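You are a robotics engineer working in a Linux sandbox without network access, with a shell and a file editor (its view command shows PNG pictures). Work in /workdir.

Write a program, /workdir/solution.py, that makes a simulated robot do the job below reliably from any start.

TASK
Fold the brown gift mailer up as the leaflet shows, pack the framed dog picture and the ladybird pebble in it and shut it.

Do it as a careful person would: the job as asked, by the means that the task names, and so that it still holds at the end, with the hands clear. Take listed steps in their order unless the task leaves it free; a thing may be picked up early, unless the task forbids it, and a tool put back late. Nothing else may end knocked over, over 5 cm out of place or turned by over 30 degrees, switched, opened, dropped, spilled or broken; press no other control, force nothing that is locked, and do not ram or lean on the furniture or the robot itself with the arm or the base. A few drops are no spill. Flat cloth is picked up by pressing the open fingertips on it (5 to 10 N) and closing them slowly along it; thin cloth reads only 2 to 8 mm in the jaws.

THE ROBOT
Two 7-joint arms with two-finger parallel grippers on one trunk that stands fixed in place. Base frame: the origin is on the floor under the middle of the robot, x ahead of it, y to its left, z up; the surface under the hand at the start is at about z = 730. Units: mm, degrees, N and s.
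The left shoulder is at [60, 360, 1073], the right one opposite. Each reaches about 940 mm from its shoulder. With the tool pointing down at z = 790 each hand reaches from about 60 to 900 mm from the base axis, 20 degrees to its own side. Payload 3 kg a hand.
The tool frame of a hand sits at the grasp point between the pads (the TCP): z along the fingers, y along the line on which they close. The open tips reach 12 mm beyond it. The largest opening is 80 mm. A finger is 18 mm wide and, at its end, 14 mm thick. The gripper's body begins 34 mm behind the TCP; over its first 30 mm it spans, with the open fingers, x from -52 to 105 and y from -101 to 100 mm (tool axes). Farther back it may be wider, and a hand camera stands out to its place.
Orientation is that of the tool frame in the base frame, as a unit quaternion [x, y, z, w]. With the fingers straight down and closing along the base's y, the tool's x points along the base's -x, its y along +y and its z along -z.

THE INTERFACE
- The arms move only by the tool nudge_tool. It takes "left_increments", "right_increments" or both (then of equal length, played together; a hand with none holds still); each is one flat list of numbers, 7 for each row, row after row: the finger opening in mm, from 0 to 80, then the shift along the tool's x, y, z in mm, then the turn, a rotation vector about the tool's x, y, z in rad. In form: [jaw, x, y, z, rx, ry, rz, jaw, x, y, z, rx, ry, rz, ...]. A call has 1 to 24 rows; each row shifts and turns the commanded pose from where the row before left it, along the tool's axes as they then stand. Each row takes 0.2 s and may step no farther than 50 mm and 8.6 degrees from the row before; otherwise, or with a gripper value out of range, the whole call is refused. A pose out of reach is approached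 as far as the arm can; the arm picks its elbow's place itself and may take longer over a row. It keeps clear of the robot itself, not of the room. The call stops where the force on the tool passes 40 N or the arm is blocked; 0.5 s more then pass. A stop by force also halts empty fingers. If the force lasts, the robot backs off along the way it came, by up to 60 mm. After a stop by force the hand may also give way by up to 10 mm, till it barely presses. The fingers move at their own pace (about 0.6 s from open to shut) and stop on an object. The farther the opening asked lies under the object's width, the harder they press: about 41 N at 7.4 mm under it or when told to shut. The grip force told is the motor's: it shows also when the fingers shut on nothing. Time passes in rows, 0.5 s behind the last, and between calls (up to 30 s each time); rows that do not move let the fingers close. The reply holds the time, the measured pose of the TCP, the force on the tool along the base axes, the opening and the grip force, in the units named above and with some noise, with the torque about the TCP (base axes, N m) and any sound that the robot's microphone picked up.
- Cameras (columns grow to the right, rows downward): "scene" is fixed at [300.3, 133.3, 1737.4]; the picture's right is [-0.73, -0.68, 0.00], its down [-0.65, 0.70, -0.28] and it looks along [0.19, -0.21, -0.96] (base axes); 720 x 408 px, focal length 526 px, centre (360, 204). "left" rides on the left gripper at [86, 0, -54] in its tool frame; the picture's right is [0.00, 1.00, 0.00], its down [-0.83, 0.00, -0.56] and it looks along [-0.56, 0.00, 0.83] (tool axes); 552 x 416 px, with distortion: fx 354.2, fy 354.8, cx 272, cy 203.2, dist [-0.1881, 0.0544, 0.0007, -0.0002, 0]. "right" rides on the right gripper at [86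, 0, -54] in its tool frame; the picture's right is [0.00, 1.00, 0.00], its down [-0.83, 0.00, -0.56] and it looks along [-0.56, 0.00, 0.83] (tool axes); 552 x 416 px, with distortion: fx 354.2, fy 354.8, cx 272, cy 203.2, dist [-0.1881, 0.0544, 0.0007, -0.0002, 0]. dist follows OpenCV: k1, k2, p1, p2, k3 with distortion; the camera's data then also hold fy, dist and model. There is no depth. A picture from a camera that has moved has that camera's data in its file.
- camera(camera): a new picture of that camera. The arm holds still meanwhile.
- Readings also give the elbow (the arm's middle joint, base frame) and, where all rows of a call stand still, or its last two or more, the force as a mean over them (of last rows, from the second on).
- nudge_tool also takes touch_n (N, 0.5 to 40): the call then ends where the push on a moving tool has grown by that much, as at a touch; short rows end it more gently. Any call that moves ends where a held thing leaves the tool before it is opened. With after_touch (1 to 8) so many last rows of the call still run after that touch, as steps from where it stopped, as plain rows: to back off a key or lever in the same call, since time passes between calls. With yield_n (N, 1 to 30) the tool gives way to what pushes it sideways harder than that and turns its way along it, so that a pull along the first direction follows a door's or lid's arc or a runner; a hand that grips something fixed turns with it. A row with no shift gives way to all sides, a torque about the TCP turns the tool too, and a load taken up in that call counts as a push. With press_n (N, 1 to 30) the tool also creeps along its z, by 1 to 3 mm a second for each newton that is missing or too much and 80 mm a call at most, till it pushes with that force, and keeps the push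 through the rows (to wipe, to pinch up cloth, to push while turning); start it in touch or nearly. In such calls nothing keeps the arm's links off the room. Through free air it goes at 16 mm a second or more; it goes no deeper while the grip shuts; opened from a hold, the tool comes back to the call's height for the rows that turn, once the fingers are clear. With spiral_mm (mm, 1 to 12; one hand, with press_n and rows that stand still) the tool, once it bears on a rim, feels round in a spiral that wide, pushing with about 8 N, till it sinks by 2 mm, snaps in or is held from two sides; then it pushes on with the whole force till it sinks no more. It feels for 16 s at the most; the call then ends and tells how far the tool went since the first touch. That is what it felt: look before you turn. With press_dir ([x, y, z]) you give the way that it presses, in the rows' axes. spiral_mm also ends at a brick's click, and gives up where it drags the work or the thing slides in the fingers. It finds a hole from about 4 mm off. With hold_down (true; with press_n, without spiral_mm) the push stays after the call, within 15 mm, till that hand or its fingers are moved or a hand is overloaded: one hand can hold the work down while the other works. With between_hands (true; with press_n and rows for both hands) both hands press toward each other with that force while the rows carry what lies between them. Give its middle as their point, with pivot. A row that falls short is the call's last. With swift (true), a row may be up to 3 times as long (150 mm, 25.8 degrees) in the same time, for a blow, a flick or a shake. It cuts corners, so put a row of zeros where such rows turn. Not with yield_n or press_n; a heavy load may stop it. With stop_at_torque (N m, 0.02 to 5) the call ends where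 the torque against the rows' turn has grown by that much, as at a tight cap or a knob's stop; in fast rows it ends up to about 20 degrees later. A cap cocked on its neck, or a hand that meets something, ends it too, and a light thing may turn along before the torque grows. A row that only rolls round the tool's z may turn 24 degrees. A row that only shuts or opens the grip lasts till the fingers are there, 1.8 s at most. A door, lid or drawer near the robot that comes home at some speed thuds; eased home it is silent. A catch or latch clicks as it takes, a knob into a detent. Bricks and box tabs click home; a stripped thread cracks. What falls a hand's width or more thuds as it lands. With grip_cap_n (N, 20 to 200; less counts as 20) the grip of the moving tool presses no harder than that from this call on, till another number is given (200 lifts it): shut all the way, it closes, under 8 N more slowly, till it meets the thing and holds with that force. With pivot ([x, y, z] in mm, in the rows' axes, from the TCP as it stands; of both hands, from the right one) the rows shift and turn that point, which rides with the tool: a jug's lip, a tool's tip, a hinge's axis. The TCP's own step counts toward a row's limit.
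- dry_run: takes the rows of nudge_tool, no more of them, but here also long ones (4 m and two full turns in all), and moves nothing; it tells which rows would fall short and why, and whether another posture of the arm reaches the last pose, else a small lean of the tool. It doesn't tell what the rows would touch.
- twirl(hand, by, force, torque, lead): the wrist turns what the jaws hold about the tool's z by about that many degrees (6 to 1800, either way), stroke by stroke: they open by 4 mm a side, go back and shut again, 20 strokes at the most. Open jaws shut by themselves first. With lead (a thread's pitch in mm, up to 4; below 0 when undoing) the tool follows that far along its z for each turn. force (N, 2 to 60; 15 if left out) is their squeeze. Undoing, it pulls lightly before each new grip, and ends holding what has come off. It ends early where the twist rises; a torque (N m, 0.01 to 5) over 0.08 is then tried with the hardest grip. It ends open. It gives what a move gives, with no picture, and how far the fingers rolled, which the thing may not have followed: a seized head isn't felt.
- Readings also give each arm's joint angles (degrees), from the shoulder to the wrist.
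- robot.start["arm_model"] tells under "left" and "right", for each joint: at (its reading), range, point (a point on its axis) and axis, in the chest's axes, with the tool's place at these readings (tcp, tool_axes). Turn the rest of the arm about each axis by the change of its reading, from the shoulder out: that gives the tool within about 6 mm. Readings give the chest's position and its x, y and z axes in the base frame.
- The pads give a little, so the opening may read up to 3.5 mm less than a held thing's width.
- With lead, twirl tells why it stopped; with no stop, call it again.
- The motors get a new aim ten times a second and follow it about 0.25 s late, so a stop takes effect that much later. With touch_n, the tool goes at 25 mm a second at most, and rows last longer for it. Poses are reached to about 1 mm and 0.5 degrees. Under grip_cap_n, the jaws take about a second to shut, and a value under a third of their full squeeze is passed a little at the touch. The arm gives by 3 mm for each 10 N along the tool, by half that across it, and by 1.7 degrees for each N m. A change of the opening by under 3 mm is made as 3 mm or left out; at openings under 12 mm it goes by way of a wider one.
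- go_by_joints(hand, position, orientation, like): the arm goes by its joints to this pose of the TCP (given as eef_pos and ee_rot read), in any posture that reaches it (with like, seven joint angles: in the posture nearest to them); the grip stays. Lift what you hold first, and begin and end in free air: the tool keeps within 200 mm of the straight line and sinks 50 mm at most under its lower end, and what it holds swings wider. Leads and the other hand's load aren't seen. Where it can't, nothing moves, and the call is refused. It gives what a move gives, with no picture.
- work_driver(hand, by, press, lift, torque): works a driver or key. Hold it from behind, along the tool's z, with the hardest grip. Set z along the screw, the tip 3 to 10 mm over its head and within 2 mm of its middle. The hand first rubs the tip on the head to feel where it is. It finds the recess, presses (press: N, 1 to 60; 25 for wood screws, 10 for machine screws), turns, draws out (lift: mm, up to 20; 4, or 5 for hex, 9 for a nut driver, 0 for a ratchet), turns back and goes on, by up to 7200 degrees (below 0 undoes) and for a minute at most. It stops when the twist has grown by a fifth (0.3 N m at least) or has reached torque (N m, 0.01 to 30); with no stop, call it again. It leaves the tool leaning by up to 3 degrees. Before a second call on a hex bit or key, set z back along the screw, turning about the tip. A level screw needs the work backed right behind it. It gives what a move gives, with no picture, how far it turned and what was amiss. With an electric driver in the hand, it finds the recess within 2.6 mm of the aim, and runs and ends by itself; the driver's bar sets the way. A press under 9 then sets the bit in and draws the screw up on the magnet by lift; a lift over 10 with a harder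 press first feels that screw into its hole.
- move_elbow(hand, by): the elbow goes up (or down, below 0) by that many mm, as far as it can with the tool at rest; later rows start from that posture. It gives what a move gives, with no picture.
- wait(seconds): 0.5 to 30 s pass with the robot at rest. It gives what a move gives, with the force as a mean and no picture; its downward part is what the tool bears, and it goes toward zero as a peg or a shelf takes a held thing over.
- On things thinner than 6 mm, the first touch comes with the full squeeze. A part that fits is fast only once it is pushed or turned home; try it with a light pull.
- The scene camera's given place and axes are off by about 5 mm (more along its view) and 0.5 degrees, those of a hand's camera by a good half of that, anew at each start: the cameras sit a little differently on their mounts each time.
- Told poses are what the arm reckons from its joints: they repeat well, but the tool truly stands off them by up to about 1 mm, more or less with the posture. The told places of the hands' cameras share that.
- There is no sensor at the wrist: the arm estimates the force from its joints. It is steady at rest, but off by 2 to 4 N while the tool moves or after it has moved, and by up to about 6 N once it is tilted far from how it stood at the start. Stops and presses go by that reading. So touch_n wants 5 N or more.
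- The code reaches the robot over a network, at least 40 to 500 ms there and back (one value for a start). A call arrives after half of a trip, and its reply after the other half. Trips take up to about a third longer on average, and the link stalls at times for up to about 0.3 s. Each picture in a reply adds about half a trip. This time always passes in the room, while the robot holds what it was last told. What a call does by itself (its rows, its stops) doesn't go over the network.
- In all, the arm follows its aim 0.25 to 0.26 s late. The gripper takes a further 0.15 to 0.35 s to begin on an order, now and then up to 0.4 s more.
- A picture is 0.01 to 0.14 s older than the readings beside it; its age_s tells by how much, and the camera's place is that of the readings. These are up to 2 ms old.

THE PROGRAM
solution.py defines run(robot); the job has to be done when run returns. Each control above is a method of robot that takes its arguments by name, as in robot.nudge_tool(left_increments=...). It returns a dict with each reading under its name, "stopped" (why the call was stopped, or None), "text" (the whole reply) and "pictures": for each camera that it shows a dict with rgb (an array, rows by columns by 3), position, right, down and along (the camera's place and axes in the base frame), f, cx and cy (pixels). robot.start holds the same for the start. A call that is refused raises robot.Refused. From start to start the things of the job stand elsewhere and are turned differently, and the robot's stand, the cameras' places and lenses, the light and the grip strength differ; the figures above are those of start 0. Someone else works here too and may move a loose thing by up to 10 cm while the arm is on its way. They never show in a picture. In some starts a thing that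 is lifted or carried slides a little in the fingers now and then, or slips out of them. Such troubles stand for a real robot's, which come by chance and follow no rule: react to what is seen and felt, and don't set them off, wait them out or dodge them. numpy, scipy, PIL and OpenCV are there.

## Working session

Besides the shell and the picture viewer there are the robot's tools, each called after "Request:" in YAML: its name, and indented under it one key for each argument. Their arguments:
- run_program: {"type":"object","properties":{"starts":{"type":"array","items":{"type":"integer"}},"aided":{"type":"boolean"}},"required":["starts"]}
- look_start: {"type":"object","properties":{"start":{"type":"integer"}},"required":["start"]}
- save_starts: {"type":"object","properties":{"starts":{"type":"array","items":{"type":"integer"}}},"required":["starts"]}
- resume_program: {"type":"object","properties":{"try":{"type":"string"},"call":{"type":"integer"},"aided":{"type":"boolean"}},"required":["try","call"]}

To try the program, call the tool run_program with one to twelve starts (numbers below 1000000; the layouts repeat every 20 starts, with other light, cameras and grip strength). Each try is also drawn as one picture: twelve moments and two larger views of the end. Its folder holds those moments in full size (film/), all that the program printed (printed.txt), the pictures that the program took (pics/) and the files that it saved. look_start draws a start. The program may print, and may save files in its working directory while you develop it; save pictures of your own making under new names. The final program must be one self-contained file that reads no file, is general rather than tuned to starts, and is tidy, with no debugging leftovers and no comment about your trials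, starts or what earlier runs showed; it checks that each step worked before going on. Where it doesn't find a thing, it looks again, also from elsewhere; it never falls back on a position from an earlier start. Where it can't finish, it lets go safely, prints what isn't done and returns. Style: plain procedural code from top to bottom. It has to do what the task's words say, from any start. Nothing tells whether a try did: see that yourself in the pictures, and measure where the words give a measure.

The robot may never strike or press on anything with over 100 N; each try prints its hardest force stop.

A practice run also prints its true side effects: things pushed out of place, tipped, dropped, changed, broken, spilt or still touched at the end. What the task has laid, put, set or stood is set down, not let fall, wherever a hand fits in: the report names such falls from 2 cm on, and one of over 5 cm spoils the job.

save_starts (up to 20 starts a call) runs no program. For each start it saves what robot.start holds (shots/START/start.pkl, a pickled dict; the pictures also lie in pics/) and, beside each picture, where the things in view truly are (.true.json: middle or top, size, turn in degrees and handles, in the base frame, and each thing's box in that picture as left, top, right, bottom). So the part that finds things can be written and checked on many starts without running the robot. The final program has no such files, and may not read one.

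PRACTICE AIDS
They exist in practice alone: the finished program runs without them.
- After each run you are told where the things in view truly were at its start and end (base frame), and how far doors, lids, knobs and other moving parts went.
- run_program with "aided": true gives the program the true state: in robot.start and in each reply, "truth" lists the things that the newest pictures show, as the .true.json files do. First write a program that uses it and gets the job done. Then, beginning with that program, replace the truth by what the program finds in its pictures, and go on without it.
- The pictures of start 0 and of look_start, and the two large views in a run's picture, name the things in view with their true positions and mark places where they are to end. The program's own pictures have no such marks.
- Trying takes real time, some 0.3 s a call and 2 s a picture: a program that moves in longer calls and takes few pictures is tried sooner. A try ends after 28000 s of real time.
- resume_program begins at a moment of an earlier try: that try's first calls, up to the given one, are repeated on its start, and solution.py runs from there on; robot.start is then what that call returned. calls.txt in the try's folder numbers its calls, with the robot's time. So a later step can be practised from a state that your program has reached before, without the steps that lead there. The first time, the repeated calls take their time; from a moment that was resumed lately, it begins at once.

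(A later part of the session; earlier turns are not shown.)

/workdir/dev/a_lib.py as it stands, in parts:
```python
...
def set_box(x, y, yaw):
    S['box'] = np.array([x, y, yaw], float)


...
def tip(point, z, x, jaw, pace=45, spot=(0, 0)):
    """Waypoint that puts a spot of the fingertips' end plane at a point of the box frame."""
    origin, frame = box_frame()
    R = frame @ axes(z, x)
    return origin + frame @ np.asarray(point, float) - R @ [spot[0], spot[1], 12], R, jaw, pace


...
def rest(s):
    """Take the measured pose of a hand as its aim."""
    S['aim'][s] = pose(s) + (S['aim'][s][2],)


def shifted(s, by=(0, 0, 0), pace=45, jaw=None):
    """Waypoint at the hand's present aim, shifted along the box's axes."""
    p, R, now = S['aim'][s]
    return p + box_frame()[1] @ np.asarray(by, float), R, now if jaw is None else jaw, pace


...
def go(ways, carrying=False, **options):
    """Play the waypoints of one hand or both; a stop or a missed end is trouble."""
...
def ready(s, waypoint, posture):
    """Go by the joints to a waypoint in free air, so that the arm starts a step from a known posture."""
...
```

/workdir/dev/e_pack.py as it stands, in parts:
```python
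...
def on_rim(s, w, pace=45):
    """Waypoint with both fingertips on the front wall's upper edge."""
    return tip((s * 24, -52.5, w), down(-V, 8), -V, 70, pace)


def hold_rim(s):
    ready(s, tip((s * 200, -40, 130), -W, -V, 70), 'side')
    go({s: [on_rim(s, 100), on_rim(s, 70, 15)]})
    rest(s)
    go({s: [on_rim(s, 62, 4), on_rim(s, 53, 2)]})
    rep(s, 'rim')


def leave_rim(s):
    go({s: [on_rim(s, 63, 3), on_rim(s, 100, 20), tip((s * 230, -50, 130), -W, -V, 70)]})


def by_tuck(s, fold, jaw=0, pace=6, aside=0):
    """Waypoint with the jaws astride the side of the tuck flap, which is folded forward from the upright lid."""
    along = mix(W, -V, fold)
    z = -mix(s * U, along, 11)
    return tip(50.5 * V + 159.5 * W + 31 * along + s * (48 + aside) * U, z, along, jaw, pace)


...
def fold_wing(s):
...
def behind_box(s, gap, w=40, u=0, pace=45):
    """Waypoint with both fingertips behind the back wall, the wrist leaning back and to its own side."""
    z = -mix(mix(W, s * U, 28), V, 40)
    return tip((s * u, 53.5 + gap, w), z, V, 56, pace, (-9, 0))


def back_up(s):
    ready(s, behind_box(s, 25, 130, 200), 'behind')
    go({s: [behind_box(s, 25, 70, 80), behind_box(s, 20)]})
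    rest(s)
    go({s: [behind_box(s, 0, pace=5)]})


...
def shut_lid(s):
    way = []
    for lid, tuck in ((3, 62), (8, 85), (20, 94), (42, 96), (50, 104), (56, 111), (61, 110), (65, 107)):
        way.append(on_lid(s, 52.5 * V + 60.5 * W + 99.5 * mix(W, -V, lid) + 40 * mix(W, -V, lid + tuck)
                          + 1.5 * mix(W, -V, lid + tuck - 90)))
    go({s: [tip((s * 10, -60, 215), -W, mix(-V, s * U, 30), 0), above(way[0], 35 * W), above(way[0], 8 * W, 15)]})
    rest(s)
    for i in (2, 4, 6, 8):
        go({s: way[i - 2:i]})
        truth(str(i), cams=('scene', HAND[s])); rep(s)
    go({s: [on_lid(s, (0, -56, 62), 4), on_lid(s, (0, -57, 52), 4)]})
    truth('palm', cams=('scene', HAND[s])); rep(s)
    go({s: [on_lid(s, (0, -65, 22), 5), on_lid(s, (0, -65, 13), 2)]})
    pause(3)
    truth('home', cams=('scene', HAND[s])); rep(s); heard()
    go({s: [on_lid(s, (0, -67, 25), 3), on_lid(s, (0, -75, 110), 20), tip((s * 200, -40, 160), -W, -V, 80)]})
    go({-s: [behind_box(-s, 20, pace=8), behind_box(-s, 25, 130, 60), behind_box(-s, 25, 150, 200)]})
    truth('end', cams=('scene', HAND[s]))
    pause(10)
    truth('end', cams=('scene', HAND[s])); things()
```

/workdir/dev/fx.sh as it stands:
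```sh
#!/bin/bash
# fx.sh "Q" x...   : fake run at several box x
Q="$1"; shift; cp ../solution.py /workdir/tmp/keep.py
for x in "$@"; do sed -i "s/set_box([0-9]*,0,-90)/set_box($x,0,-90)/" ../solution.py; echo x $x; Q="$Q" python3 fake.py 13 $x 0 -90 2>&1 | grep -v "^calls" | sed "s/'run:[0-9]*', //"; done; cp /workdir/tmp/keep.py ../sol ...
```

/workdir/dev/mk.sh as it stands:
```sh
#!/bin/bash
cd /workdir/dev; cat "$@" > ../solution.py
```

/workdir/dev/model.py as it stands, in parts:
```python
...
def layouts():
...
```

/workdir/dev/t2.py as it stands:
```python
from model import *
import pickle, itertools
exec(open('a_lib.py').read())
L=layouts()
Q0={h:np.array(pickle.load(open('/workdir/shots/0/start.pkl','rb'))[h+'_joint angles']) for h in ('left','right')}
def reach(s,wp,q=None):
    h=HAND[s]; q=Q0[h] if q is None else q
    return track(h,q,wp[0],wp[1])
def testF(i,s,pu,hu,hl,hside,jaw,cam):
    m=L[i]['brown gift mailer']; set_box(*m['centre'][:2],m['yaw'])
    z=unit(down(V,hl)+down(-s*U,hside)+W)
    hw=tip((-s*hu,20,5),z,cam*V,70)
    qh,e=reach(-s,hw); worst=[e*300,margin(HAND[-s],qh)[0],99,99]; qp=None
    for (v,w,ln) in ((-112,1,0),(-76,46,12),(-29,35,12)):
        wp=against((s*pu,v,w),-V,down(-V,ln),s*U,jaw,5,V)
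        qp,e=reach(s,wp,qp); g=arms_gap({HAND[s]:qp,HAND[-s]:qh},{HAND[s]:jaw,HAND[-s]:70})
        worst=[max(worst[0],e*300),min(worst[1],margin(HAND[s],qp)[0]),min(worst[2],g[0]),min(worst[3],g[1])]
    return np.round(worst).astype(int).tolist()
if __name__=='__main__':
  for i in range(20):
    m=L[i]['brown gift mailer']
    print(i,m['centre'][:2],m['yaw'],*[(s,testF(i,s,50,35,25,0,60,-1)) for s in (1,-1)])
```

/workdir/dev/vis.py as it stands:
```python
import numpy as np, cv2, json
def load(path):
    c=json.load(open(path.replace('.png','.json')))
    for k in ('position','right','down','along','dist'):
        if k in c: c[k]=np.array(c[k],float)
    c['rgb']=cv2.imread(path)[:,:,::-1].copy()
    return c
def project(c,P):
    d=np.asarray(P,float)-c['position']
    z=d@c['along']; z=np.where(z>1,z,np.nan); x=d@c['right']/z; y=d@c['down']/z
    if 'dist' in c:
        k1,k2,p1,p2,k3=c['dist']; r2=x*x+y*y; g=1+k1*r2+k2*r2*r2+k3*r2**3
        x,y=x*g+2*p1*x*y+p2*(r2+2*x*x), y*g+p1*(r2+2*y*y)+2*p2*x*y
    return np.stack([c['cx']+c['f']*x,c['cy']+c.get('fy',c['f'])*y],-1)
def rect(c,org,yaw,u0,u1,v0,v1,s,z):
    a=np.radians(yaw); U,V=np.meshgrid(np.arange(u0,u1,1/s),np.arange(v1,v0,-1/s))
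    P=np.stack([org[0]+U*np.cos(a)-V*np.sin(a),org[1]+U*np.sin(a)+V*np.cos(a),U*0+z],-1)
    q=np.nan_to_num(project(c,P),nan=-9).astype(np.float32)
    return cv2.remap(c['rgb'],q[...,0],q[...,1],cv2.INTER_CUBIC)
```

```bash
cd /workdir/dev; cat kin.py; cat t3.py t4.py r2.py; ls old; cat ../shots/13/pics/*scene*.true.json | head -c 3500
```

```text
"""Offline arm kinematics, hand and mailer geometry."""
import numpy as np, pickle
from scipy.spatial.transform import Rotation as Rot
AM=pickle.load(open('/workdir/shots/0/start.pkl','rb'))['arm_model']
CH=np.array([0,0,1073.2])
A={h:{k:np.array(v,float) for k,v in AM[h].items()} for h in AM}
def _r(a,t):
    K=np.array([[0,-a[2],a[1]],[a[2],0,-a[0]],[-a[1],a[0],0]]); return np.eye(3)+np.sin(t)*K+(1-np.cos(t))*K@K
for h in A: A[h]['axis']/=np.linalg.norm(A[h]['axis'],axis=1)[:,None]
def fk(h,q):
    m=A[h]; R=np.eye(3); t=CH.copy(); pts=[]; axs=[]
    for i in range(7):
        p=R@m['point'][i]+t; a=R@m['axis'][i]; pts.append(p); axs.append(a)
        Ri=_r(a,np.radians(q[i]-m['at'][i])); t=Ri@(t-p)+p; R=Ri@R
    return R@m['tcp']+t, R@m['tool_axes'].T, np.array(pts), np.array(axs)
def ik(h,q,p,R,it=30):
    q=np.array(q,float); lo,hi=A[h]['range'].T
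    for k in range(it):
        pc,Rc,pts,axs=fk(h,q)
        e=np.r_[(p-pc)/300,Rot.from_matrix(R@Rc.T).as_rotvec()]
        if np.linalg.norm(e)<2e-4: break
        J=np.vstack([np.cross(axs,pc-pts).T/300,axs.T])
        w=np.ones(7)
        for _ in range(3):
            Jw=J*w; dq=w*(Jw.T@np.linalg.solve(Jw@Jw.T+1e-4*np.eye(6),e))
            qn=q+np.degrees(dq); bad=((qn<lo)|(qn>hi))&(w>0)
            if not bad.any(): break
            w[bad]=0
        s=min(1,0.3/max(1e-9,np.abs(dq).max()))
        q=np.clip(q+np.degrees(dq)*s,lo,hi)
    return q,np.linalg.norm(e)
def margin(h,q):
    lo,hi=A[h]['range'].T; m=np.minimum(q-lo,hi-q); return m.min(),int(m.argmin())+1
def seg(a,b,n): return a+(b-a)*np.linspace(0,1,n)[:,None]
def arm_spheres(h,q):
    p,R,pts,axs=fk(h,q)
    z=R[:,2]; y5=axs[5]*(1 if h=='right' else -1)
    n=np.cross(axs[4],axs[5]); wr=pts[4]+axs[4]*((pts[5]-pts[4])@axs[4]); f=axs[4]*np.sign((wr-pts[3])@axs[4])
    P=[seg(pts[0],pts[3],6),seg(pts[3]-60*axs[3],pts[3]+60*axs[3],3),seg(wr-330*f,wr-200*f,4),seg(wr-190*f+30*y5,wr-110*f+80*y5,3),seg(wr-110*f+80*y5,wr-50*f+85*y5,3),
       seg(wr-10*y5,wr+80*y5,4),seg(wr,p-207*z,3),seg(p-255*z,p-130*z,4)]
    r=[70,62,58,42,36,52,48,46]
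    return np.vstack(P),np.concatenate([[x]*len(y) for x,y in zip(r,P)])
def hand_boxes(jaw):
    j=jaw/2
    B=[((0,0,-52),(23,102,17)),((0,0,-88),(28,101,22)),((-41,0,-63),(11,18,19)),((92,0,-66),(17,15,17)),((57,0,-84),(30,6,12)),((0,0,-180),(43,43,75))]
    for s in (1,-1):
        B+=[((0,s*(j+7),3),(9,7,9)),((0,s*(j+12),-11),(10,8,5)),((0,s*(j+17),-25),(10.5,9.5,10))]
    return np.array([b[0] for b in B],float),np.array([b[1] for b in B],float)
NAMES=['body','body','block','camera','rod','wrist','tip+','fing+','fing+','tip-','fing-','fing-']
def hand_dist(P,p,R,jaw):
    c,s=hand_boxes(jaw); Q=(P-p)@R
    d=np.abs(Q[:,None,:]-c)-s
    D=np.linalg.norm(np.maximum(d,0),axis=2)+np.minimum(d.max(2),0)
    k=5; rr=np.hypot(Q[:,0],Q[:,1])-44; zz=np.abs(Q[:,2]+180)-75
    D[:,k]=np.hypot(np.maximum(rr,0),np.maximum(zz,0))+np.minimum(np.maximum(rr,zz),0)
    return D
def hand_points(p,R,jaw):
    c,s=hand_boxes(jaw); out=[]
    for k,(ci,si) in enumerate(zip(c,s)):
        if k==5:
            t=np.linspace(0,6.28,17); out.append(np.array([[44*np.cos(a),44*np.sin(a),z] for a in t for z in (-110,-140,-180,-220)])); continue
        g=np.stack(np.meshgrid(*[np.linspace(-x,x,max(2,int(x/7)+1)) for x in si]),-1).reshape(-1,3)
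        out.append(ci+g[(np.abs(g)>=si-1e-6).sum(1)>=1])
    return p+np.vstack(out)@R.T
PARTS=['']
def arms_gap(qs,jaws):
    F={h:fk(h,qs[h]) for h in qs}; SP={h:arm_spheres(h,qs[h]) for h in qs}
    a,b=SP['left'],SP['right']
    g=(np.linalg.norm(a[0][:,None]-b[0],axis=2)-a[1][:,None]-b[1]).min()
    for h,o in (('left','right'),('right','left')):
        g=min(g,25+(hand_dist(SP[o][0],F[h][0],F[h][1],jaws[h]).min(1)-SP[o][1]).min())
    D1=hand_dist(hand_points(F['left'][0],F['left'][1],jaws['left']),F['right'][0],F['right'][1],jaws['right']).min(0)
    D2=hand_dist(hand_points(F['right'][0],F['right'][1],jaws['right']),F['left'][0],F['left'][1],jaws['left']).min(0)
    global PARTS; PARTS[0]='L'+NAMES[D2.argmin()]+'-R'+NAMES[D1.argmin()]
    return g,min(D1.min(),D2.min())
def track(h,q,p,R):
    p0,R0=fk(h,q)[:2]; rv=Rot.from_matrix(R0.T@R).as_rotvec()
    n=int(max(np.linalg.norm(p-p0)/45,np.linalg.norm(rv)/0.14))+1
    for i in range(1,n+1): q,e=ik(h,q,p0+(p-p0)*i/n,R0@Rot.from_rotvec(rv*i/n).as_matrix())
    return q,e
def nullvec(h,q):
    pc,Rc,pts,axs=fk(h,q); J=np.vstack([np.cross(axs,pc-pts).T/300,axs.T]); return np.linalg.svd(J)[2][-1]
def family(h,q,p,R,step=6):
    """postures along the self-motion through q"""
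    out=[q]
    for sg in (1,-1):
        c=q.copy(); n0=sg*nullvec(h,q); part=[]
        for _ in range(70):
            n=nullvec(h,c); n*=np.sign(n@n0); n0=n
            c2,e=ik(h,c+step*n,p,R)
            if e>1e-3 or margin(h,c2)[0]<0.5 or np.linalg.norm(c2-c)<1: break
            c=c2; part.append(c)
        out=out+part if sg==1 else part[::-1]+out
    return out
def nearest(h,like,p,R):
    like=np.array(like,float); best=None; rng=np.random.default_rng(0)
    for k in range(6):
        q,e=ik(h,like+(k>0)*rng.normal(0,25,7),p,R,80)
        if e>1e-3: continue
        for _ in range(40):
            n=nullvec(h,q); t=np.clip((like-q)@n,-8,8)
            if abs(t)<0.3: break
            q2,e2=ik(h,q+t*n,p,R)
            if e2>1e-3: break
            q=q2
        if best is None or np.linalg.norm(q-like)<np.linalg.norm(best-like): best=q
        if k>=1 and np.linalg.norm(best-like)<50: break
    return (best,0) if best is not None else (like,1)

OTHER={'left':'right','right':'left'}
def wall_gap(q):
    P,r=arm_spheres('left',q); return 577-(P[:,1]+r).max()
from model import *
from vis import *
import pickle
st=pickle.load(open('/workdir/shots/13/start.pkl','rb'))
ims=[]
for k in (13,0,16):
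    st=pickle.load(open(f'/workdir/shots/{k}/start.pkl','rb'))
    c=load(f'/workdir/shots/{k}/pics/000_scene.png'); im=np.ascontiguousarray(c['rgb'][:,:,::-1])
    for h in ('left','right'):
        P,r=arm_spheres(h,np.array(st[h+'_joint angles']))
        for p,rr in zip(P,r):
            q=project(c,p); z=(p-c['position'])@c['along']
            if np.isfinite(q).all() and z>100: cv2.circle(im,tuple(int(v) for v in q),int(rr*c['f']/z),(0,0,255),1)
    ims.append(im)
cv2.imwrite('/workdir/tmp/a.png',np.vstack(ims))
from t2 import *
def testB(x,y,yaw,hu,hv,lf,ls,hj,pu=42,s=1):
    set_box(x,y,yaw)
    z=unit(down(-V,lf)+down(-s*U,ls)+W)
    qh,e=reach(-s,tip((-s*hu,hv,3),z,-V,hj)); worst=[e*300,margin(HAND[-s],qh)[0],99,99,99]; qp=None
    for a,ln in ((0,2),(30,12),(60,12)):
        wp=against((s*pu,51.5+209*np.cos(np.radians(a)),209*np.sin(np.radians(a))),V,down(V,ln),s*U,80,5,V)
        qp,e=reach(s,wp,qp); g=arms_gap({HAND[s]:qp,HAND[-s]:qh},{HAND[s]:80,HAND[-s]:hj})
        worst=[max(worst[0],e*300),min(worst[1],margin(HAND[-s],qh)[0]),min(worst[2],margin(HAND[s],qp)[0]),min(worst[3],g[0]),min(worst[4],g[1])]
    return np.round(worst).astype(int).tolist()
for x in (380,480):
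  for yaw in (-90,-105,-115,-125):
    print(x,yaw,[testB(x,0,yaw,*p) for p in ((30,-8,0,0,70),(10,-8,0,15,0),(45,-8,10,0,70))])
def test(robot):
    import time
    set_box(408,0,-90)
    def t(tag): print(tag,'t',S['reply']['time'],S['reply']['stopped'],np.round(S['reply']['right_joint angles']),np.round(S['reply']['right_elbow']),tip_place(1))
    def j(wp,posture):
        p,R=wp[:2]
        try:
            take(robot.go_by_joints(hand='right',position=p.tolist(),orientation=Rotation.from_matrix(R).as_quat().tolist(),like=list(POSTURE[posture]))); rest(1); t(posture)
        except robot.Refused as e: print('refused',str(e)[:400])
    go({-1:park(-1)})
    j(tip((230,0,150),-W,-V,44),'side')
    print(S['reply']['text'][:200])
    j(on_front(1,44,45,80,90),'wall')
    j(tip((230,0,150),-W,-V,44),'side')
    take(robot.move_elbow(hand='right',by=-200)); t('elbow')
    go({1:[on_front(1,44,45,80,90)]}); t('go')
    go({1:[tip((230,0,150),-W,-V,44)]}); t('back')
    take(robot.move_elbow(hand='right',by=300)); t('elbow')
aid.py
base.py
e1.py
e2.py
e3.py
e4.py
e5.py
{"time_s": 0.0, "things": [{"name": "brown gift mailer", "centre": [452.0, -41.0, 731.0], "size": [166.0, 103.0, 3.0], "yaw": -94.0, "tilt": 0, "foot_top_z": [730.0, 733.0], "box": [316, 212, 408, 311]}, {"name": "framed dog picture", "centre": [523.0, -290.0, 738.0], "size": [78.0, 56.0, 16.0], "yaw": -141.0, "tilt": 0, "foot_top_z": [730.0, 746.0], "box": [456, 325, 487, 360]}, {"name": "brown gift mailer inside", "top": [456.0, -41.0, 733.0], "size": [122.0, 76.0], "yaw": -94.0}, {"name": "ladybird pebble", "centre": [536.0, 242.0, 740.0], "size": [52.0, 40.0, 20.0], "yaw": -96.0, "tilt": 0, "foot_top_z": [730.0, 749.0], "box": [294, 119, 315, 141]}, {"name": "brown gift mailer right inner wall", "centre":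 [438.0, -218.0, 731.0], "handles": [[437.0, -240.0, 731.0]], "moves": "turns", "axis": [-1.0, 0.07, 0.0], "pivot": [441.0, -190.0, 731.0], "now": -0.0, "shut_open": [90.0, 0.0], "box": [387, 308, 443, 363]}, {"name": "brown gift mailer left lid wing", "centre": [619.0, 40.0, 731.0], "handles": [[630.0, 60.0, 731.0]], "moves": "turns", "axis": [1.0, -0.07, 0.0], "pivot": [615.0, 19.0, 731.0], "now": 0.0, "shut_open": [90.0, 0.0], "box": [383, 160, 420, 199]}, {"name": "brown gift mailer right wall top", "centre": [441.0, -187.0, 731.0], "moves": "turns", "axis": [-1.0, 0.07, 0.0], "pivot": [441.0, -183.0, 731.0], "now": -0.0, "shut_open": [90.0, 0.0], "box": [385, 306, 426, 339]}, {"name": "brown gift mailer left back ear", "centre": [539.0, 55.0, 731.0], "handles": [[536.0, 72.0, 731.0]], "moves": "turns", "axis": [1.0, -0.07, 0.0], "pivot": [539.0, 32.0, 731.0], "now": 0.0, "shut_open": [90.0, 0.0], "box": [348, 184, 381, 212]}, {"name": "brown gift mailer right outer wall", "centre": [443.0, -154.0, 731.0], "moves": "turns", "axis": [-1.0, 0.07, 0.0], "pivot": [446.0, -124.0, 731.0], "now": -0.0, "shut_open": [90.0, 0.0], "box": [365, 280, 427, 337]}, {"name": "brown gift mailer right back ear", "centre": [523.0, -149.0, 731.0], "handles": [[518.0, -166.0, 731.0]], "moves": "turns", "axis": [-1.0, 0.07, 0.0], "pivot": [527.0, -127.0, 731.0], "now": 0.0, "shut_open": [90.0, 0.0], "box": [408, 261, 438, 296]}, {"name": "brown gift mailer left inner wall", "centre": [465.0, 136.0, 731.0], "handles": [[466.0, 158.0, 731.0]], "moves": "turns", "axis": [1.0, -0.07, 0.0], "pivot": [463.0, 108.0, 731.0], "now": -0.0, "shut_open": [90.0, 0.0], "box": [284, 166, 338, 215]}, {"name": "brown gift mailer left wall top", "centre": [463.0, 104.0, 731.0], "moves": "turns", "axis": [1.0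, -0.07, 0.0], "pivot": [462.0, 101.0, 731.0], "now": -0.0, "shut_open": [90.0, 0.0], "box": [299, 188, 340, 217]}, {"name": "brown gift mailer left outer wall", "centre": [460.0, 72.0, 731.0], "moves": "turns", "axis": [1.0, -0.07, 0.0], "pivot": [458.0, 42.0, 731.0], "now": -0.0, "shut_open": [90.0, 0.0], "box": [299, 189, 358, 242]}, {"name": "brown gift mailer right lid wing", "centre": [605.0, -146.0, 731.0], "handles": [[614.0, -167.0, 731.0]], "moves": "turns", "axis": [-1.0, 0.07, 0.0], "pivot": [605.0, -125.0, 731.0], "now": 0.0, "shut_open": [90.0, 0.0], "box": [429, 231, 473, 265]}, {"name": "brown gift mailer right front ear", "centre": [365.0, -137.0, 731.0], "handles": [[367.0, -155.0, 731.0]], "moves": "turns", "axis": [-1.0, 0.07, 0.0], "pivot": [364.0, -115.0, 731.0], "now": -0.0, "shut_open": [90.0, 0.0], "box": [340, 311, 376, 343]}, {"name": "mailer leaflet", "centre": [871.0, 3.0, 863.0], "size": [420.0, 193.0, 265.0], "yaw": -89.0, "tilt": 0, 
```

```bash
cd /workdir/dev; tail -3 ../runs/045_start13/calls.txt | cut -c1-200; tail -22 ../runs/045_start13/printed.txt | cut -c1-220
python3 - <<'E'
import re
s=open('e_pack.py').read()
s=s.replace('''def back_up(s):
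    ready(s, behind_box(s, 25, 130, 200), 'behind')
    go({s: [behind_box(s, 25, 70, 80), behind_box(s, 20)]})
''','''def back_up(s):
    go({s: [behind_box(s, 25, 70, 80), behind_box(s, 20)]})
''')
s=s.replace('''    rest(s)
    for i in (2, 4, 6, 8):
        go({s: way[i - 2:i]})
''','''    rest(s)
    for i in (2, 4, 6, 8):
        go({s: way[i - 2:i]})
        if i == 4:
            back_up(-s)
''')
open('e_pack.py','w').write(s)
E
cat > r1.py <<'E'
def test(robot):
    set_box(440,0,-90)
    go({-1:[shifted(-1,(0,0,3),3)]}); rest(-1); go({-1:[on_rim(-1,62,3),on_rim(-1,53,2)]})
    fold_wing(1)
    ready(1,tip((260,0,170),-W,-V,70),'side')
    leave_rim(-1)
    hold_rim(1)
    ready(-1,by_tuck(-1,2,60,45,170),'level')
    fold_wing(-1)
    ready(-1, behind_box(-1, 25, 130, 200), 'behind')
    leave_rim(1)
    shut_lid(1)
E
./mk.sh a_lib.py c_fold.py d_side.py e_pack.py z_dev.py r1.py; grep -n "  q" ../runs/045_start13/printed.txt | tail -3
```

```text
248 493.8 s camera
249 494.1 s camera
250 494.3 s camera
  low l tip [-27.7  -9.8  20.6] lag [ 0.2 -0.2  0.4] F [1.9 1.6 0.9] open 38.8 29.8
  free T ([439.0, 0.0, 731.0], -90.0, 0) back=89 front=89 Lfrontear=89 Linner=95 Louter=90 Lwalltop=84 lid=2 Rfrontear=89 Rinner=88 Router=90 Rwalltop=91
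   [('picture', [23.0, 4.0, 11.0], -177.0, 0), (' pebble', [-24.0, -11.0, 13.0], -2.0, 0)]
  rim l tip [-24.7 -51.2  60.4] lag [ 0.7 -1.3 -7.4] F [-5.   2.  17.7] open 69.4 0.0
  tuck r tip [ 47.6  48.4 190.4] lag [0.4 1.  0.1] F [-0.  -2.5  0.1] open 2.6 29.7
  q [ 38  19   4 144 -33  13  74] [ 28  16 -12 139 102  76  24]
  tuck T ([440.0, -1.0, 731.0], -90.0, 0) back=89 front=90 Lbackear=89 Linner=95 Louter=90 Lwalltop=84 lid=4 Rfrontear=89 Rinner=88 Rlidwing=-8 Router=90 Rwalltop=91 tuckflap=107
   r tip [ 48.   20.1 149.8] lag [-0.   1.3 -1. ] F [ 0.2 -4.6  7.5] open 2.8 29.8
  q [ 39  19   4 144 -33  13  74] [ 32  28 -16 145 120  96 -98]
  wing T ([440.0, -1.0, 731.0], -90.0, 0) back=90 front=90 Lbackear=89 Lfrontear=89 Linner=95 Louter=90 Lwalltop=84 Rlidwing=141 Router=90 Rwalltop=91 tuckflap=60
  q [ 39  19   4 144 -33  13  74] [ 24  37 -11 130 107  93  15]
  squeezed T ([440.0, -1.0, 732.0], -90.0, 0) back=90 front=90 Lfrontear=89 Linner=95 Louter=90 Lwalltop=84 lid=2 Rlidwing=164 Rwalltop=90 tuckflap=60
   r tip [ 35.6  45.8 107.6] lag [-0.6  0.2  0.4] F [ 2.  -2.5  2.4] open 14.2 0.9
  wing free T ([440.0, -1.0, 732.0], -90.0, 0) back=89 front=90 Lfrontear=89 Linner=96 Louter=90 Lwalltop=84 lid=2 Rlidwing=60 Router=90 Rwalltop=90 tuckflap=60
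  rim r tip [ 23.9 -51.8  60.2] lag [ 0.1 -0.7 -7.2] F [ 3.3 -3.9 18.9] open 69.7 0.4
  wing T ([439.0, 0.0, 731.0], -90.0, 0) back=90 front=91 Lfrontear=90 Linner=96 Llidwing=139 Louter=90 Lwalltop=84 Rfrontear=89 Rinner=89 Rlidwing=60 Router=90 Rwalltop=90 tuckflap=60
  q [ 25  37 -12 130 107  93  15] [ 39  19   4 144 -32  13  74]
  squeezed T ([440.0, 0.0, 732.0], -90.0, 0) back=90 front=90 Linner=96 Llidwing=164 Lwalltop=84 Rfrontear=89 Rinner=89 Rlidwing=60 Router=90 Rwalltop=90 tuckflap=60
   l tip [-34.9  46.4 108.3] lag [-0.1 -0.4 -0.4] F [0.9 2.5 2. ] open 14.2 0.7
  wing free T ([440.0, 0.0, 732.0], -90.0, 0) back=89 front=90 Lfrontear=89 Linner=96 Louter=90 Lwalltop=84 lid=2 Rfrontear=89 Rinner=89 Rlidwing=60 Router=90 Rwalltop=90 tuckflap=60
   T ([440.0, 0.0, 732.0], -90.0, 0) back=89 front=90 Lfrontear=89 Linner=96 Louter=90 Lwalltop=84 lid=2 Rfrontear=89 Rinner=89 Rlidwing=60 Router=90 Rwalltop=90
   [('picture', [23.0, 4.0, 11.0], -177.0, 0), (' pebble', [-24.0, -11.0, 13.0], -2.0, 0)]
15:  q [ 39  19   4 144 -33  13  74] [ 32  28 -16 145 120  96 -98]
17:  q [ 39  19   4 144 -33  13  74] [ 24  37 -11 130 107  93  15]
23:  q [ 25  37 -12 130 107  93  15] [ 39  19   4 144 -32  13  74]
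```

```bash
cd /workdir/dev; time ./fx.sh "39 19 4 144 -33 13 74 25 15 -32 140 82 83 25" 440 485
```

```text
x 440
call 5 ['test:631', 'fold_wing:544'] {'hands': (4, 7, 'Lbody-Rbody')}
call 6 ['test:631', 'fold_wing:547'] {'hands': (4, 2, 'Lbody-Rbody')}
call 15 ['test:636', 'fold_wing:544'] {'hands': (4, 7, 'Lbody-Rbody')}
call 16 ['test:636', 'fold_wing:547'] {'hands': (4, 1, 'Lbody-Rbody')}
call 17 joints left [ -11   33   21  109   17   79 -189] swing 205 dev 58 gap [197. 109.] low 40 (999,)
call 22 ['test:639', 'shut_lid:579'] {'left table': (6, 5, '')}
call 23 ['test:639', 'shut_lid:579'] {'left table': (6, 1, '')}
call 29 ['test:639', 'shut_lid:587'] {'left table': (6, 3, '')}
  q [ 39  20   4 144 -33  12  74] [ 27  38 -14 130 108  94  15]
  q [ 27  38 -14 130 108  94  15] [ 35  20   7 144 -36  13  77]
x 485
call 5 ['test:631', 'fold_wing:544'] {'hands': (4, 7, 'Lbody-Rbody')}
call 6 ['test:631', 'fold_wing:547'] {'hands': (4, 2, 'Lbody-Rbody')}
call 15 ['test:636', 'fold_wing:544'] {'hands': (4, 7, 'Lbody-Rbody')}
call 16 ['test:636', 'fold_wing:547'] {'hands': (4, 1, 'Lbody-Rbody')}
call 17 joints left [ -11   40   22   97   15   83 -186] swing 207 dev 61 gap [192. 103.] low 38 (999,)
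call 22 ['test:639', 'shut_lid:579'] {'left table': (6, 5, '')}
call 23 ['test:639', 'shut_lid:579'] {'left table': (6, 4, '')}
call 29 ['test:639', 'shut_lid:587'] {'left table': (6, 3, '')}
  q [ 34  23   5 138 -30  14  68] [ 26  41 -14 122 107  94  19]
  q [ 25  41 -14 122 107  94  19] [ 36  23   4 139 -28  14  66]
real	0m4.640s
user	0m4.379s
sys	0m0.268s
```

Request:
resume_program:
  try: "045_start13"
  call: 220
  aided: true

```text
start 13: the program ran to its end; ended at 550 s after 62 calls; force stops 0; side effects: none; picture: runs/046_start13/film.png
truly, at the start (base frame, mm): brown gift mailer middle [452.0, -41.0, 731.0], turned -94.0 degrees; framed dog picture middle [523.0, -290.0, 738.0], turned -141.0 degrees; brown gift mailer inside top [456.0, -41.0, 733.0], turned -94.0 degrees; ladybird pebble middle [536.0, 242.0, 740.0], turned -96.0 degrees; brown gift mailer right inner wall middle [438.0, -218.0, 731.0], turned to -0.0 degrees (shut 90.0, open 0.0); brown gift mailer left lid wing middle [619.0, 40.0, 731.0], turned to 0.0 degrees (shut 90.0, open 0.0); brown gift mailer right wall top middle [441.0, -187.0, 731.0], turned to -0.0 degrees (shut 90.0, open 0.0); brown gift mailer left back ear middle [539.0, 55.0, 731.0], turned to 0.0 degrees (shut 90.0, open 0.0); brown gift mailer right outer wall middle [443.0, -154.0, 731.0], turned to -0.0 degrees (shut 90.0, open 0.0); brown gift mailer right back ear middle [523.0, -149.0, 731.0], turned to 0.0 degrees (shut 90.0, open 0.0); brown gift mailer left inner wall middle [465.0, 136.0, 731.0], turned to -0.0 degrees (shut 90.0, open 0.0); brown gift mailer left wall top middle [463.0, 104.0, 731.0], turned to -0.0 degrees (shut 90.0, open 0.0); brown gift mailer left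 outer wall middle [460.0, 72.0, 731.0], turned to -0.0 degrees (shut 90.0, open 0.0); brown gift mailer right lid wing middle [605.0, -146.0, 731.0], turned to 0.0 degrees (shut 90.0, open 0.0); brown gift mailer right front ear middle [365.0, -137.0, 731.0], turned to -0.0 degrees (shut 90.0, open 0.0); mailer leaflet middle [871.0, 3.0, 863.0], turned -89.0 degrees
truly, at the end (base frame, mm): brown gift mailer middle [440.0, -1.0, 731.0], turned -90.0 degrees; framed dog picture middle [443.0, -24.0, 741.0], turned -177.0 degrees; brown gift mailer inside top [444.0, -1.0, 733.0], turned -90.0 degrees; ladybird pebble middle [428.0, 24.0, 743.0], turned -3.0 degrees; brown gift mailer right wall top middle [439.0, -81.0, 791.0], turned to 90.1 degrees (shut 90.0, open 0.0); brown gift mailer left wall top middle [440.0, 80.0, 791.0], turned to 83.7 degrees (shut 90.0, open 0.0); brown gift mailer right front ear middle [410.0, -81.0, 760.0], turned to 89.4 degrees (shut 90.0, open 0.0); brown gift mailer right outer wall middle [439.0, -84.0, 761.0], turned to 89.5 degrees (shut 90.0, open 0.0); brown gift mailer right inner wall middle [439.0, -77.0, 762.0], turned to 89.2 degrees (shut 90.0, open 0.0); brown gift mailer right lid wing middle [441.0, -70.0, 768.0], turned to 96.3 degrees (shut 90.0, open 0.0); brown gift mailer left outer wall middle [440.0, 83.0, 761.0], turned to 89.6 degrees (shut 90.0, open 0.0); brown gift mailer left inner wall middle [440.0, 76.0, 763.0], turned to 95.5 degrees (shut 90.0, open 0.0); brown gift mailer left lid wing middle [441.0, 69.0, 768.0], turned to 94.9 degrees (shut 90.0, open 0.0); brown gift mailer lid middle [441.0, -1.0, 789.0], turned to 90.5 degrees (shut 90.0, open 0.0); brown gift mailer back wall middle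 [491.0, -1.0, 761.0], turned to 90.7 degrees (shut 90.0, open 0.0); brown gift mailer tuck flap middle [391.0, 0.0, 762.0], turned to 89.0 degrees (shut 90.0, open 0.0)
truly, parts that move: brown gift mailer right inner wall turns from 90 (shut) to 0 (open) degrees: -0 at the start, -0 to 89.2 on the way, 89.2 at the end; brown gift mailer left lid wing turns from 90 (shut) to 0 (open) degrees: 0 at the start, -0.1 to 164.7 on the way, 94.9 at the end; brown gift mailer right wall top turns from 90 (shut) to 0 (open) degrees: -0 at the start, -0 to 90.9 on the way, 90.1 at the end; brown gift mailer left back ear turns from 90 (shut) to 0 (open) degrees: 0 at the start, 0 to 0 on the way, 0 at the end; brown gift mailer right outer wall turns from 90 (shut) to 0 (open) degrees: -0 at the start, -0 to 89.5 on the way, 89.5 at the end; brown gift mailer right back ear turns from 90 (shut) to 0 (open) degrees: 0 at the start, 0 to 0 on the way, 0 at the end; brown gift mailer left inner wall turns from 90 (shut) to 0 (open) degrees: -0 at the start, -0 to 95.5 on the way, 95.5 at the end; brown gift mailer left wall top turns from 90 (shut) to 0 (open) degrees: -0 at the start, -0 to 84.5 on the way, 83.7 at the end
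op=84 Rfrontear=89 Rinner=89 Rlidwing=96 Router=90 Rwalltop=90 tuckflap=60
  q [ 24  37 -11 130 107  92  15] [ 39  19   4 144 -33  13  74]
  squeezed T ([439.0, 0.0, 731.0], -91.0, 0) back=90 front=90 Linner=95 Llidwing=164 Lwalltop=84 Rfrontear=89 Rinner=89 Rlidwing=96 Router=90 Rwalltop=90 tuckflap=60
   l tip [-34.1  46.6 108.2] lag [-0.9 -0.5 -0.2] F [-0.2  2.8  2.8] open 14.2 0.4
  wing free T ([439.0, 0.0, 731.0], -91.0, 0) back=89 front=90 Lfrontear=89 Linner=95 Louter=90 Lwalltop=84 lid=2 Rfrontear=89 Rinner=89 Rlidwing=96 Router=90 Rwalltop=90 tuckflap=60
  2 T ([439.0, -1.0, 731.0], -91.0, 0) back=90 front=90 Lfrontear=89 Linner=95 Llidwing=95 Louter=90 Lwalltop=84 lid=8 Rfrontear=89 Rinner=89 Rlidwing=96 Rwalltop=90 tuckflap=85
   r tip [-28.2 -14.6 158.6] lag [-0.2  0.3 -0.2] F [-1.   1.1  1.5] open 0.0 23.5
  4 T ([440.0, -2.0, 731.0], -91.0, 0) back=91 front=90 Linner=95 Llidwing=95 Louter=90 Lwalltop=84 lid=40 Rinner=89 Rlidwing=96 Router=90 Rwalltop=90 tuckflap=99
   r tip [-27.9 -55.5 106.1] lag [-0.5  0.6 -0.4] F [-2.3 -3.5  3. ] open 0.0 23.7
  6 T ([441.0, -1.0, 731.0], -91.0, 0) back=91 front=90 Linner=95 Llidwing=95 Louter=90 Lwalltop=84 lid=54 Rinner=89 Rlidwing=96 Router=90 Rwalltop=90 tuckflap=112
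   r tip [-28.2 -54.1  78.4] lag [-0.2  0.7 -0.9] F [ 1.1 -4.4  2.2] open 0.0 23.3
  8 T ([441.0, -1.0, 732.0], -91.0, 0) back=90 front=90 Linner=96 Llidwing=95 Louter=90 Lwalltop=84 lid=64 Rinner=89 Rlidwing=96 Router=90 Rwalltop=90 tuckflap=104
   r tip [-28.4 -60.2  64.4] lag [ 0.   2.5 -1.3] F [-0.8 -5.6  2.7] open 0.0 23.8
  palm T ([440.0, -1.0, 731.0], -90.0, 0) back=90 front=89 Linner=96 Llidwing=95 Louter=90 Lwalltop=84 lid=68 Rinner=89 Rlidwing=96 Router=90 Rwalltop=90 tuckflap=102
   r tip [-28.5 -70.5  52.4] lag [ 0.1  0.6 -0.4] F [-0.2 -2.3  4.5] open 0.0 23.4
  home T ([440.0, -1.0, 731.0], -90.0, 0) back=91 front=89 Linner=96 Llidwing=95 Louter=90 Lwalltop=84 lid=90 Rinner=89 Rlidwing=96 Router=90 Rwalltop=90 tuckflap=89
   r tip [-28.2 -78.7  14.3] lag [-0.2  0.8 -1.3] F [ 0.5 -1.   2.7] open 0.0 23.8
  end T ([440.0, -1.0, 731.0], -90.0, 0) back=91 Linner=96 Llidwing=95 Louter=90 Lwalltop=84 lid=90 Rfrontear=89 Rinner=89 Rlidwing=96 Router=90 Rwalltop=90 tuckflap=89
  end T ([440.0, -1.0, 731.0], -90.0, 0) back=91 Linner=96 Llidwing=95 Louter=90 Lwalltop=84 lid=90 Rfrontear=89 Rinner=89 Rlidwing=96 Router=90 Rwalltop=90 tuckflap=89
   [('picture', [24.0, 3.0, 11.0], -177.0, 0), (' pebble', [-24.0, -12.0, 13.0], -3.0, 0)]
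```

View /workdir/runs/046_start13/film.png

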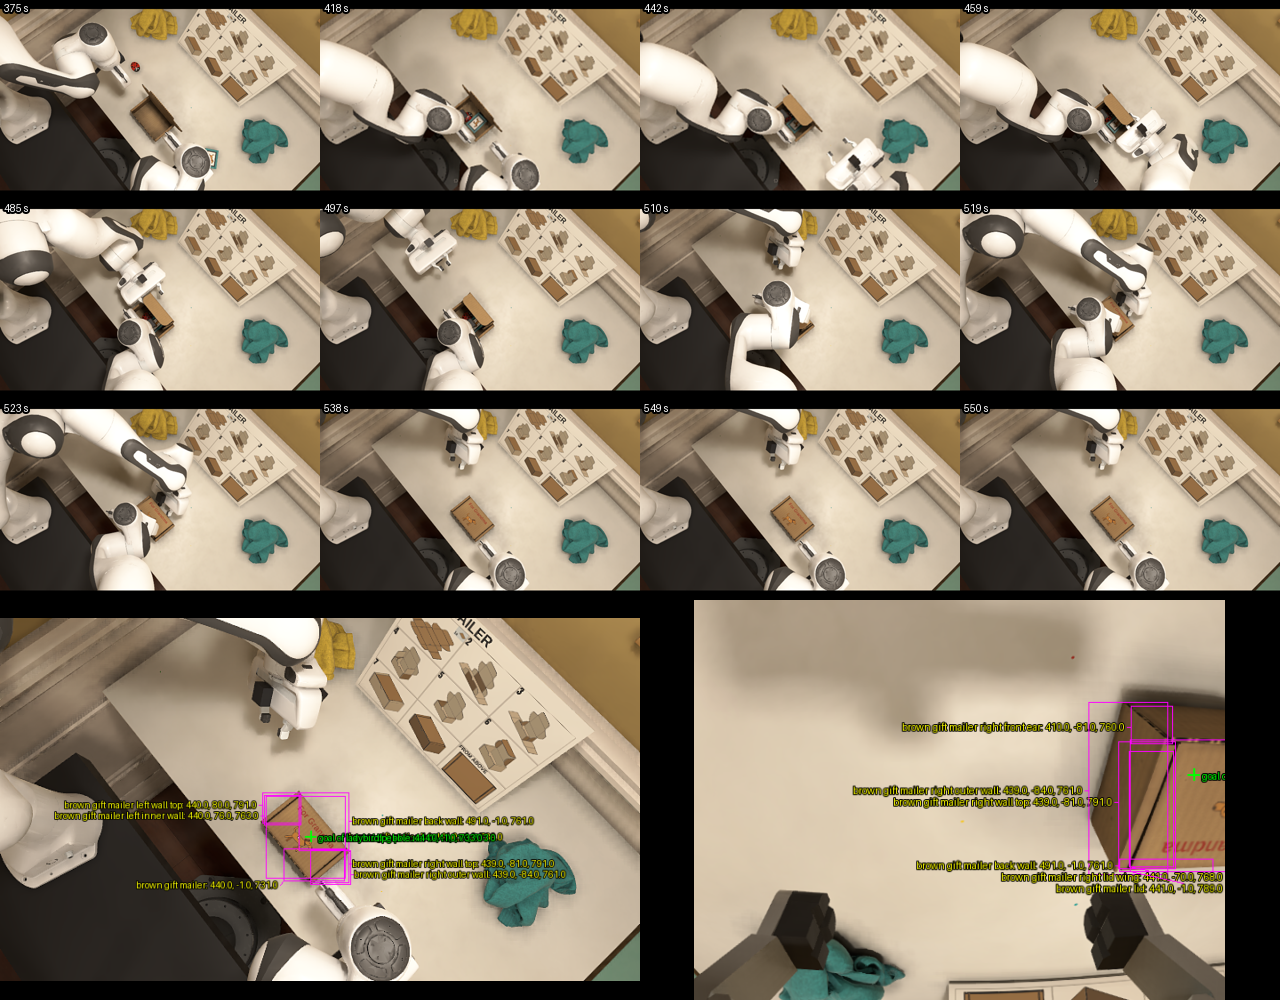

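```bash
cd /workdir/dev; cp ../solution.py old/closed_046.py; python3 - <<'E'
from model import *
for i,L in enumerate(layouts()):
    g=lambda k:[x for n,x in L.items() if k in n]
    m=L['brown gift mailer']; 
    f=lambda k:(' '.join('%4.0f'%v for v in g(k)[0]['centre'][:2])+' %4.0f'%g(k)[0]['yaw']) if g(k) else '      -       '
    print('%2d'%i,'M %4.0f %4.0f %4.0f'%(*m['centre'][:2],m['yaw']),m['foot_top_z'],'| P',f('dog'),'| B',f('pebble'),'| L',f('leaflet'),'|',[(n[:6],[int(v) for v in x['centre'][:2]]) for n,x in L.items() if not any(k in n for k in('mailer','dog','pebble')) and 'centre' in x][:3])
E
python3 -c "
import pickle;a=pickle.load(open('/workdir/shots/0/start.pkl','rb'));print(a['arm_model']['left']['range']); print(a['pictures']['left'].keys())"
```

```text
 0 M  470  -55 -109 [730.0, 733.0] | P  528 -292 -144 | B  545  339  -91 | L       -        | [('yellow', [746, 410])]
 1 M  444   26 -148 [730.0, 733.0] | P  576 -360   15 | B  552  291  -72 | L       -        | [('yellow', [746, 359]), ('teal p', [749, -367])]
 2 M  400  138  -90 [730.0, 733.0] | P  509 -187  154 | B  506  359  -99 | L       -        | []
 3 M  472   77  -75 [730.0, 733.0] | P  546 -309 -174 | B  553  293 -107 | L       -        | [('yellow', [746, 410])]
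 4 M  530   83 -101 [730.0, 733.0] | P  569 -217 -160 | B  595  335 -106 | L       -        | []
 5 M  438   61 -102 [730.0, 733.0] | P  524 -303  -18 | B  514  340  -74 | L       -        | [('yellow', [696, 410]), ('teal p', [699, -317])]
 6 M  524  -48  -79 [730.0, 733.0] | P  671 -284 -162 | B  665  275  -77 | L       -        | [('yellow', [846, 359])]
 7 M  434   53 -102 [730.0, 733.0] | P  537 -298  140 | B  581  294 -101 | L       -        | [('teal p', [749, -367])]
 8 M  432   39  -32 [730.0, 733.0] | P  472 -279 -119 | B  493  337  -86 | L       -        | [('yellow', [696, 410]), ('teal p', [699, -317])]
 9 M  376   27 -112 [730.0, 733.0] | P  491 -339  -28 | B  512  239 -124 | L       -        | [('yellow', [696, 310]), ('teal p', [699, -417])]
10 M  505   12 -129 [730.0, 733.0] | P  591 -318 -105 | B  586  278  -99 | L       -        | []
11 M  494  174 -142 [730.0, 733.0] | P  586 -260   95 | B  549  356  -92 | L  840   61  -89 | [('teal p', [749, -267]), ('yellow', [746, 459])]
12 M  448  -43  136 [730.0, 733.0] | P  543 -303  -65 | B  524  272  -81 | L       -        | []
13 M  452  -41  -94 [730.0, 733.0] | P  523 -290 -141 | B  536  242  -96 | L  871    3  -89 | []
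14 M  595    4 -120 [730.0, 733.0] | P  660 -270   35 | B  685  271  -73 | L       -        | []
15 M  446  128  -88 [730.0, 733.0] | P  557 -169 -133 | B  576  378  -99 | L       -        | [('teal p', [749, -267])]
16 M  462    6  -97 [730.0, 733.0] | P  628 -216  -30 | B  614  368  -98 | L  885   92  -97 | []
17 M  491  106 -144 [730.0, 733.0] | P  530 -228   -3 | B  577  328 -101 | L  846    4  -85 | [('teal p', [749, -317])]
18 M  408   -5  -72 [730.0, 733.0] | P  477 -253 -109 | B  483  345  -89 | L  786   56  -87 | [('teal p', [699, -317])]
19 M  431  110  -65 [730.0, 733.0] | P  512 -249   72 | B  489  352 -119 | L  797   16  -99 | [('teal p', [699, -317])]
[[-164.0, 164.0], [-99.0, 99.0], [-164.0, 164.0], [6.0, 174.0], [-164.0, 164.0], [-33.0, 179.0], [-209.0, 119.0]]
dict_keys(['position', 'right', 'down', 'along', 'f', 'cx', 'cy', 'fy', 'dist', 'model', 'age_s', 'rgb'])
```

```bash
cd /workdir/dev; python3 - <<'E'
import cv2,numpy as np
from vis import *
ims=[]
for s in range(20):
    c=load(f'/workdir/shots/{s}/pics/000_scene.png')
    im=rect(c,(0,0),-90,-650,650,150,950,0.3,730).copy()
    cv2.putText(im,str(s),(3,18),0,0.6,(255,0,0),2); ims.append(im[:240,:390])
cv2.imwrite('/workdir/tmp/a.png',np.vstack([np.hstack(ims[i:i+4]) for i in range(0,20,4)])[:,:,::-1])
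E
```

```text
(no output)
```

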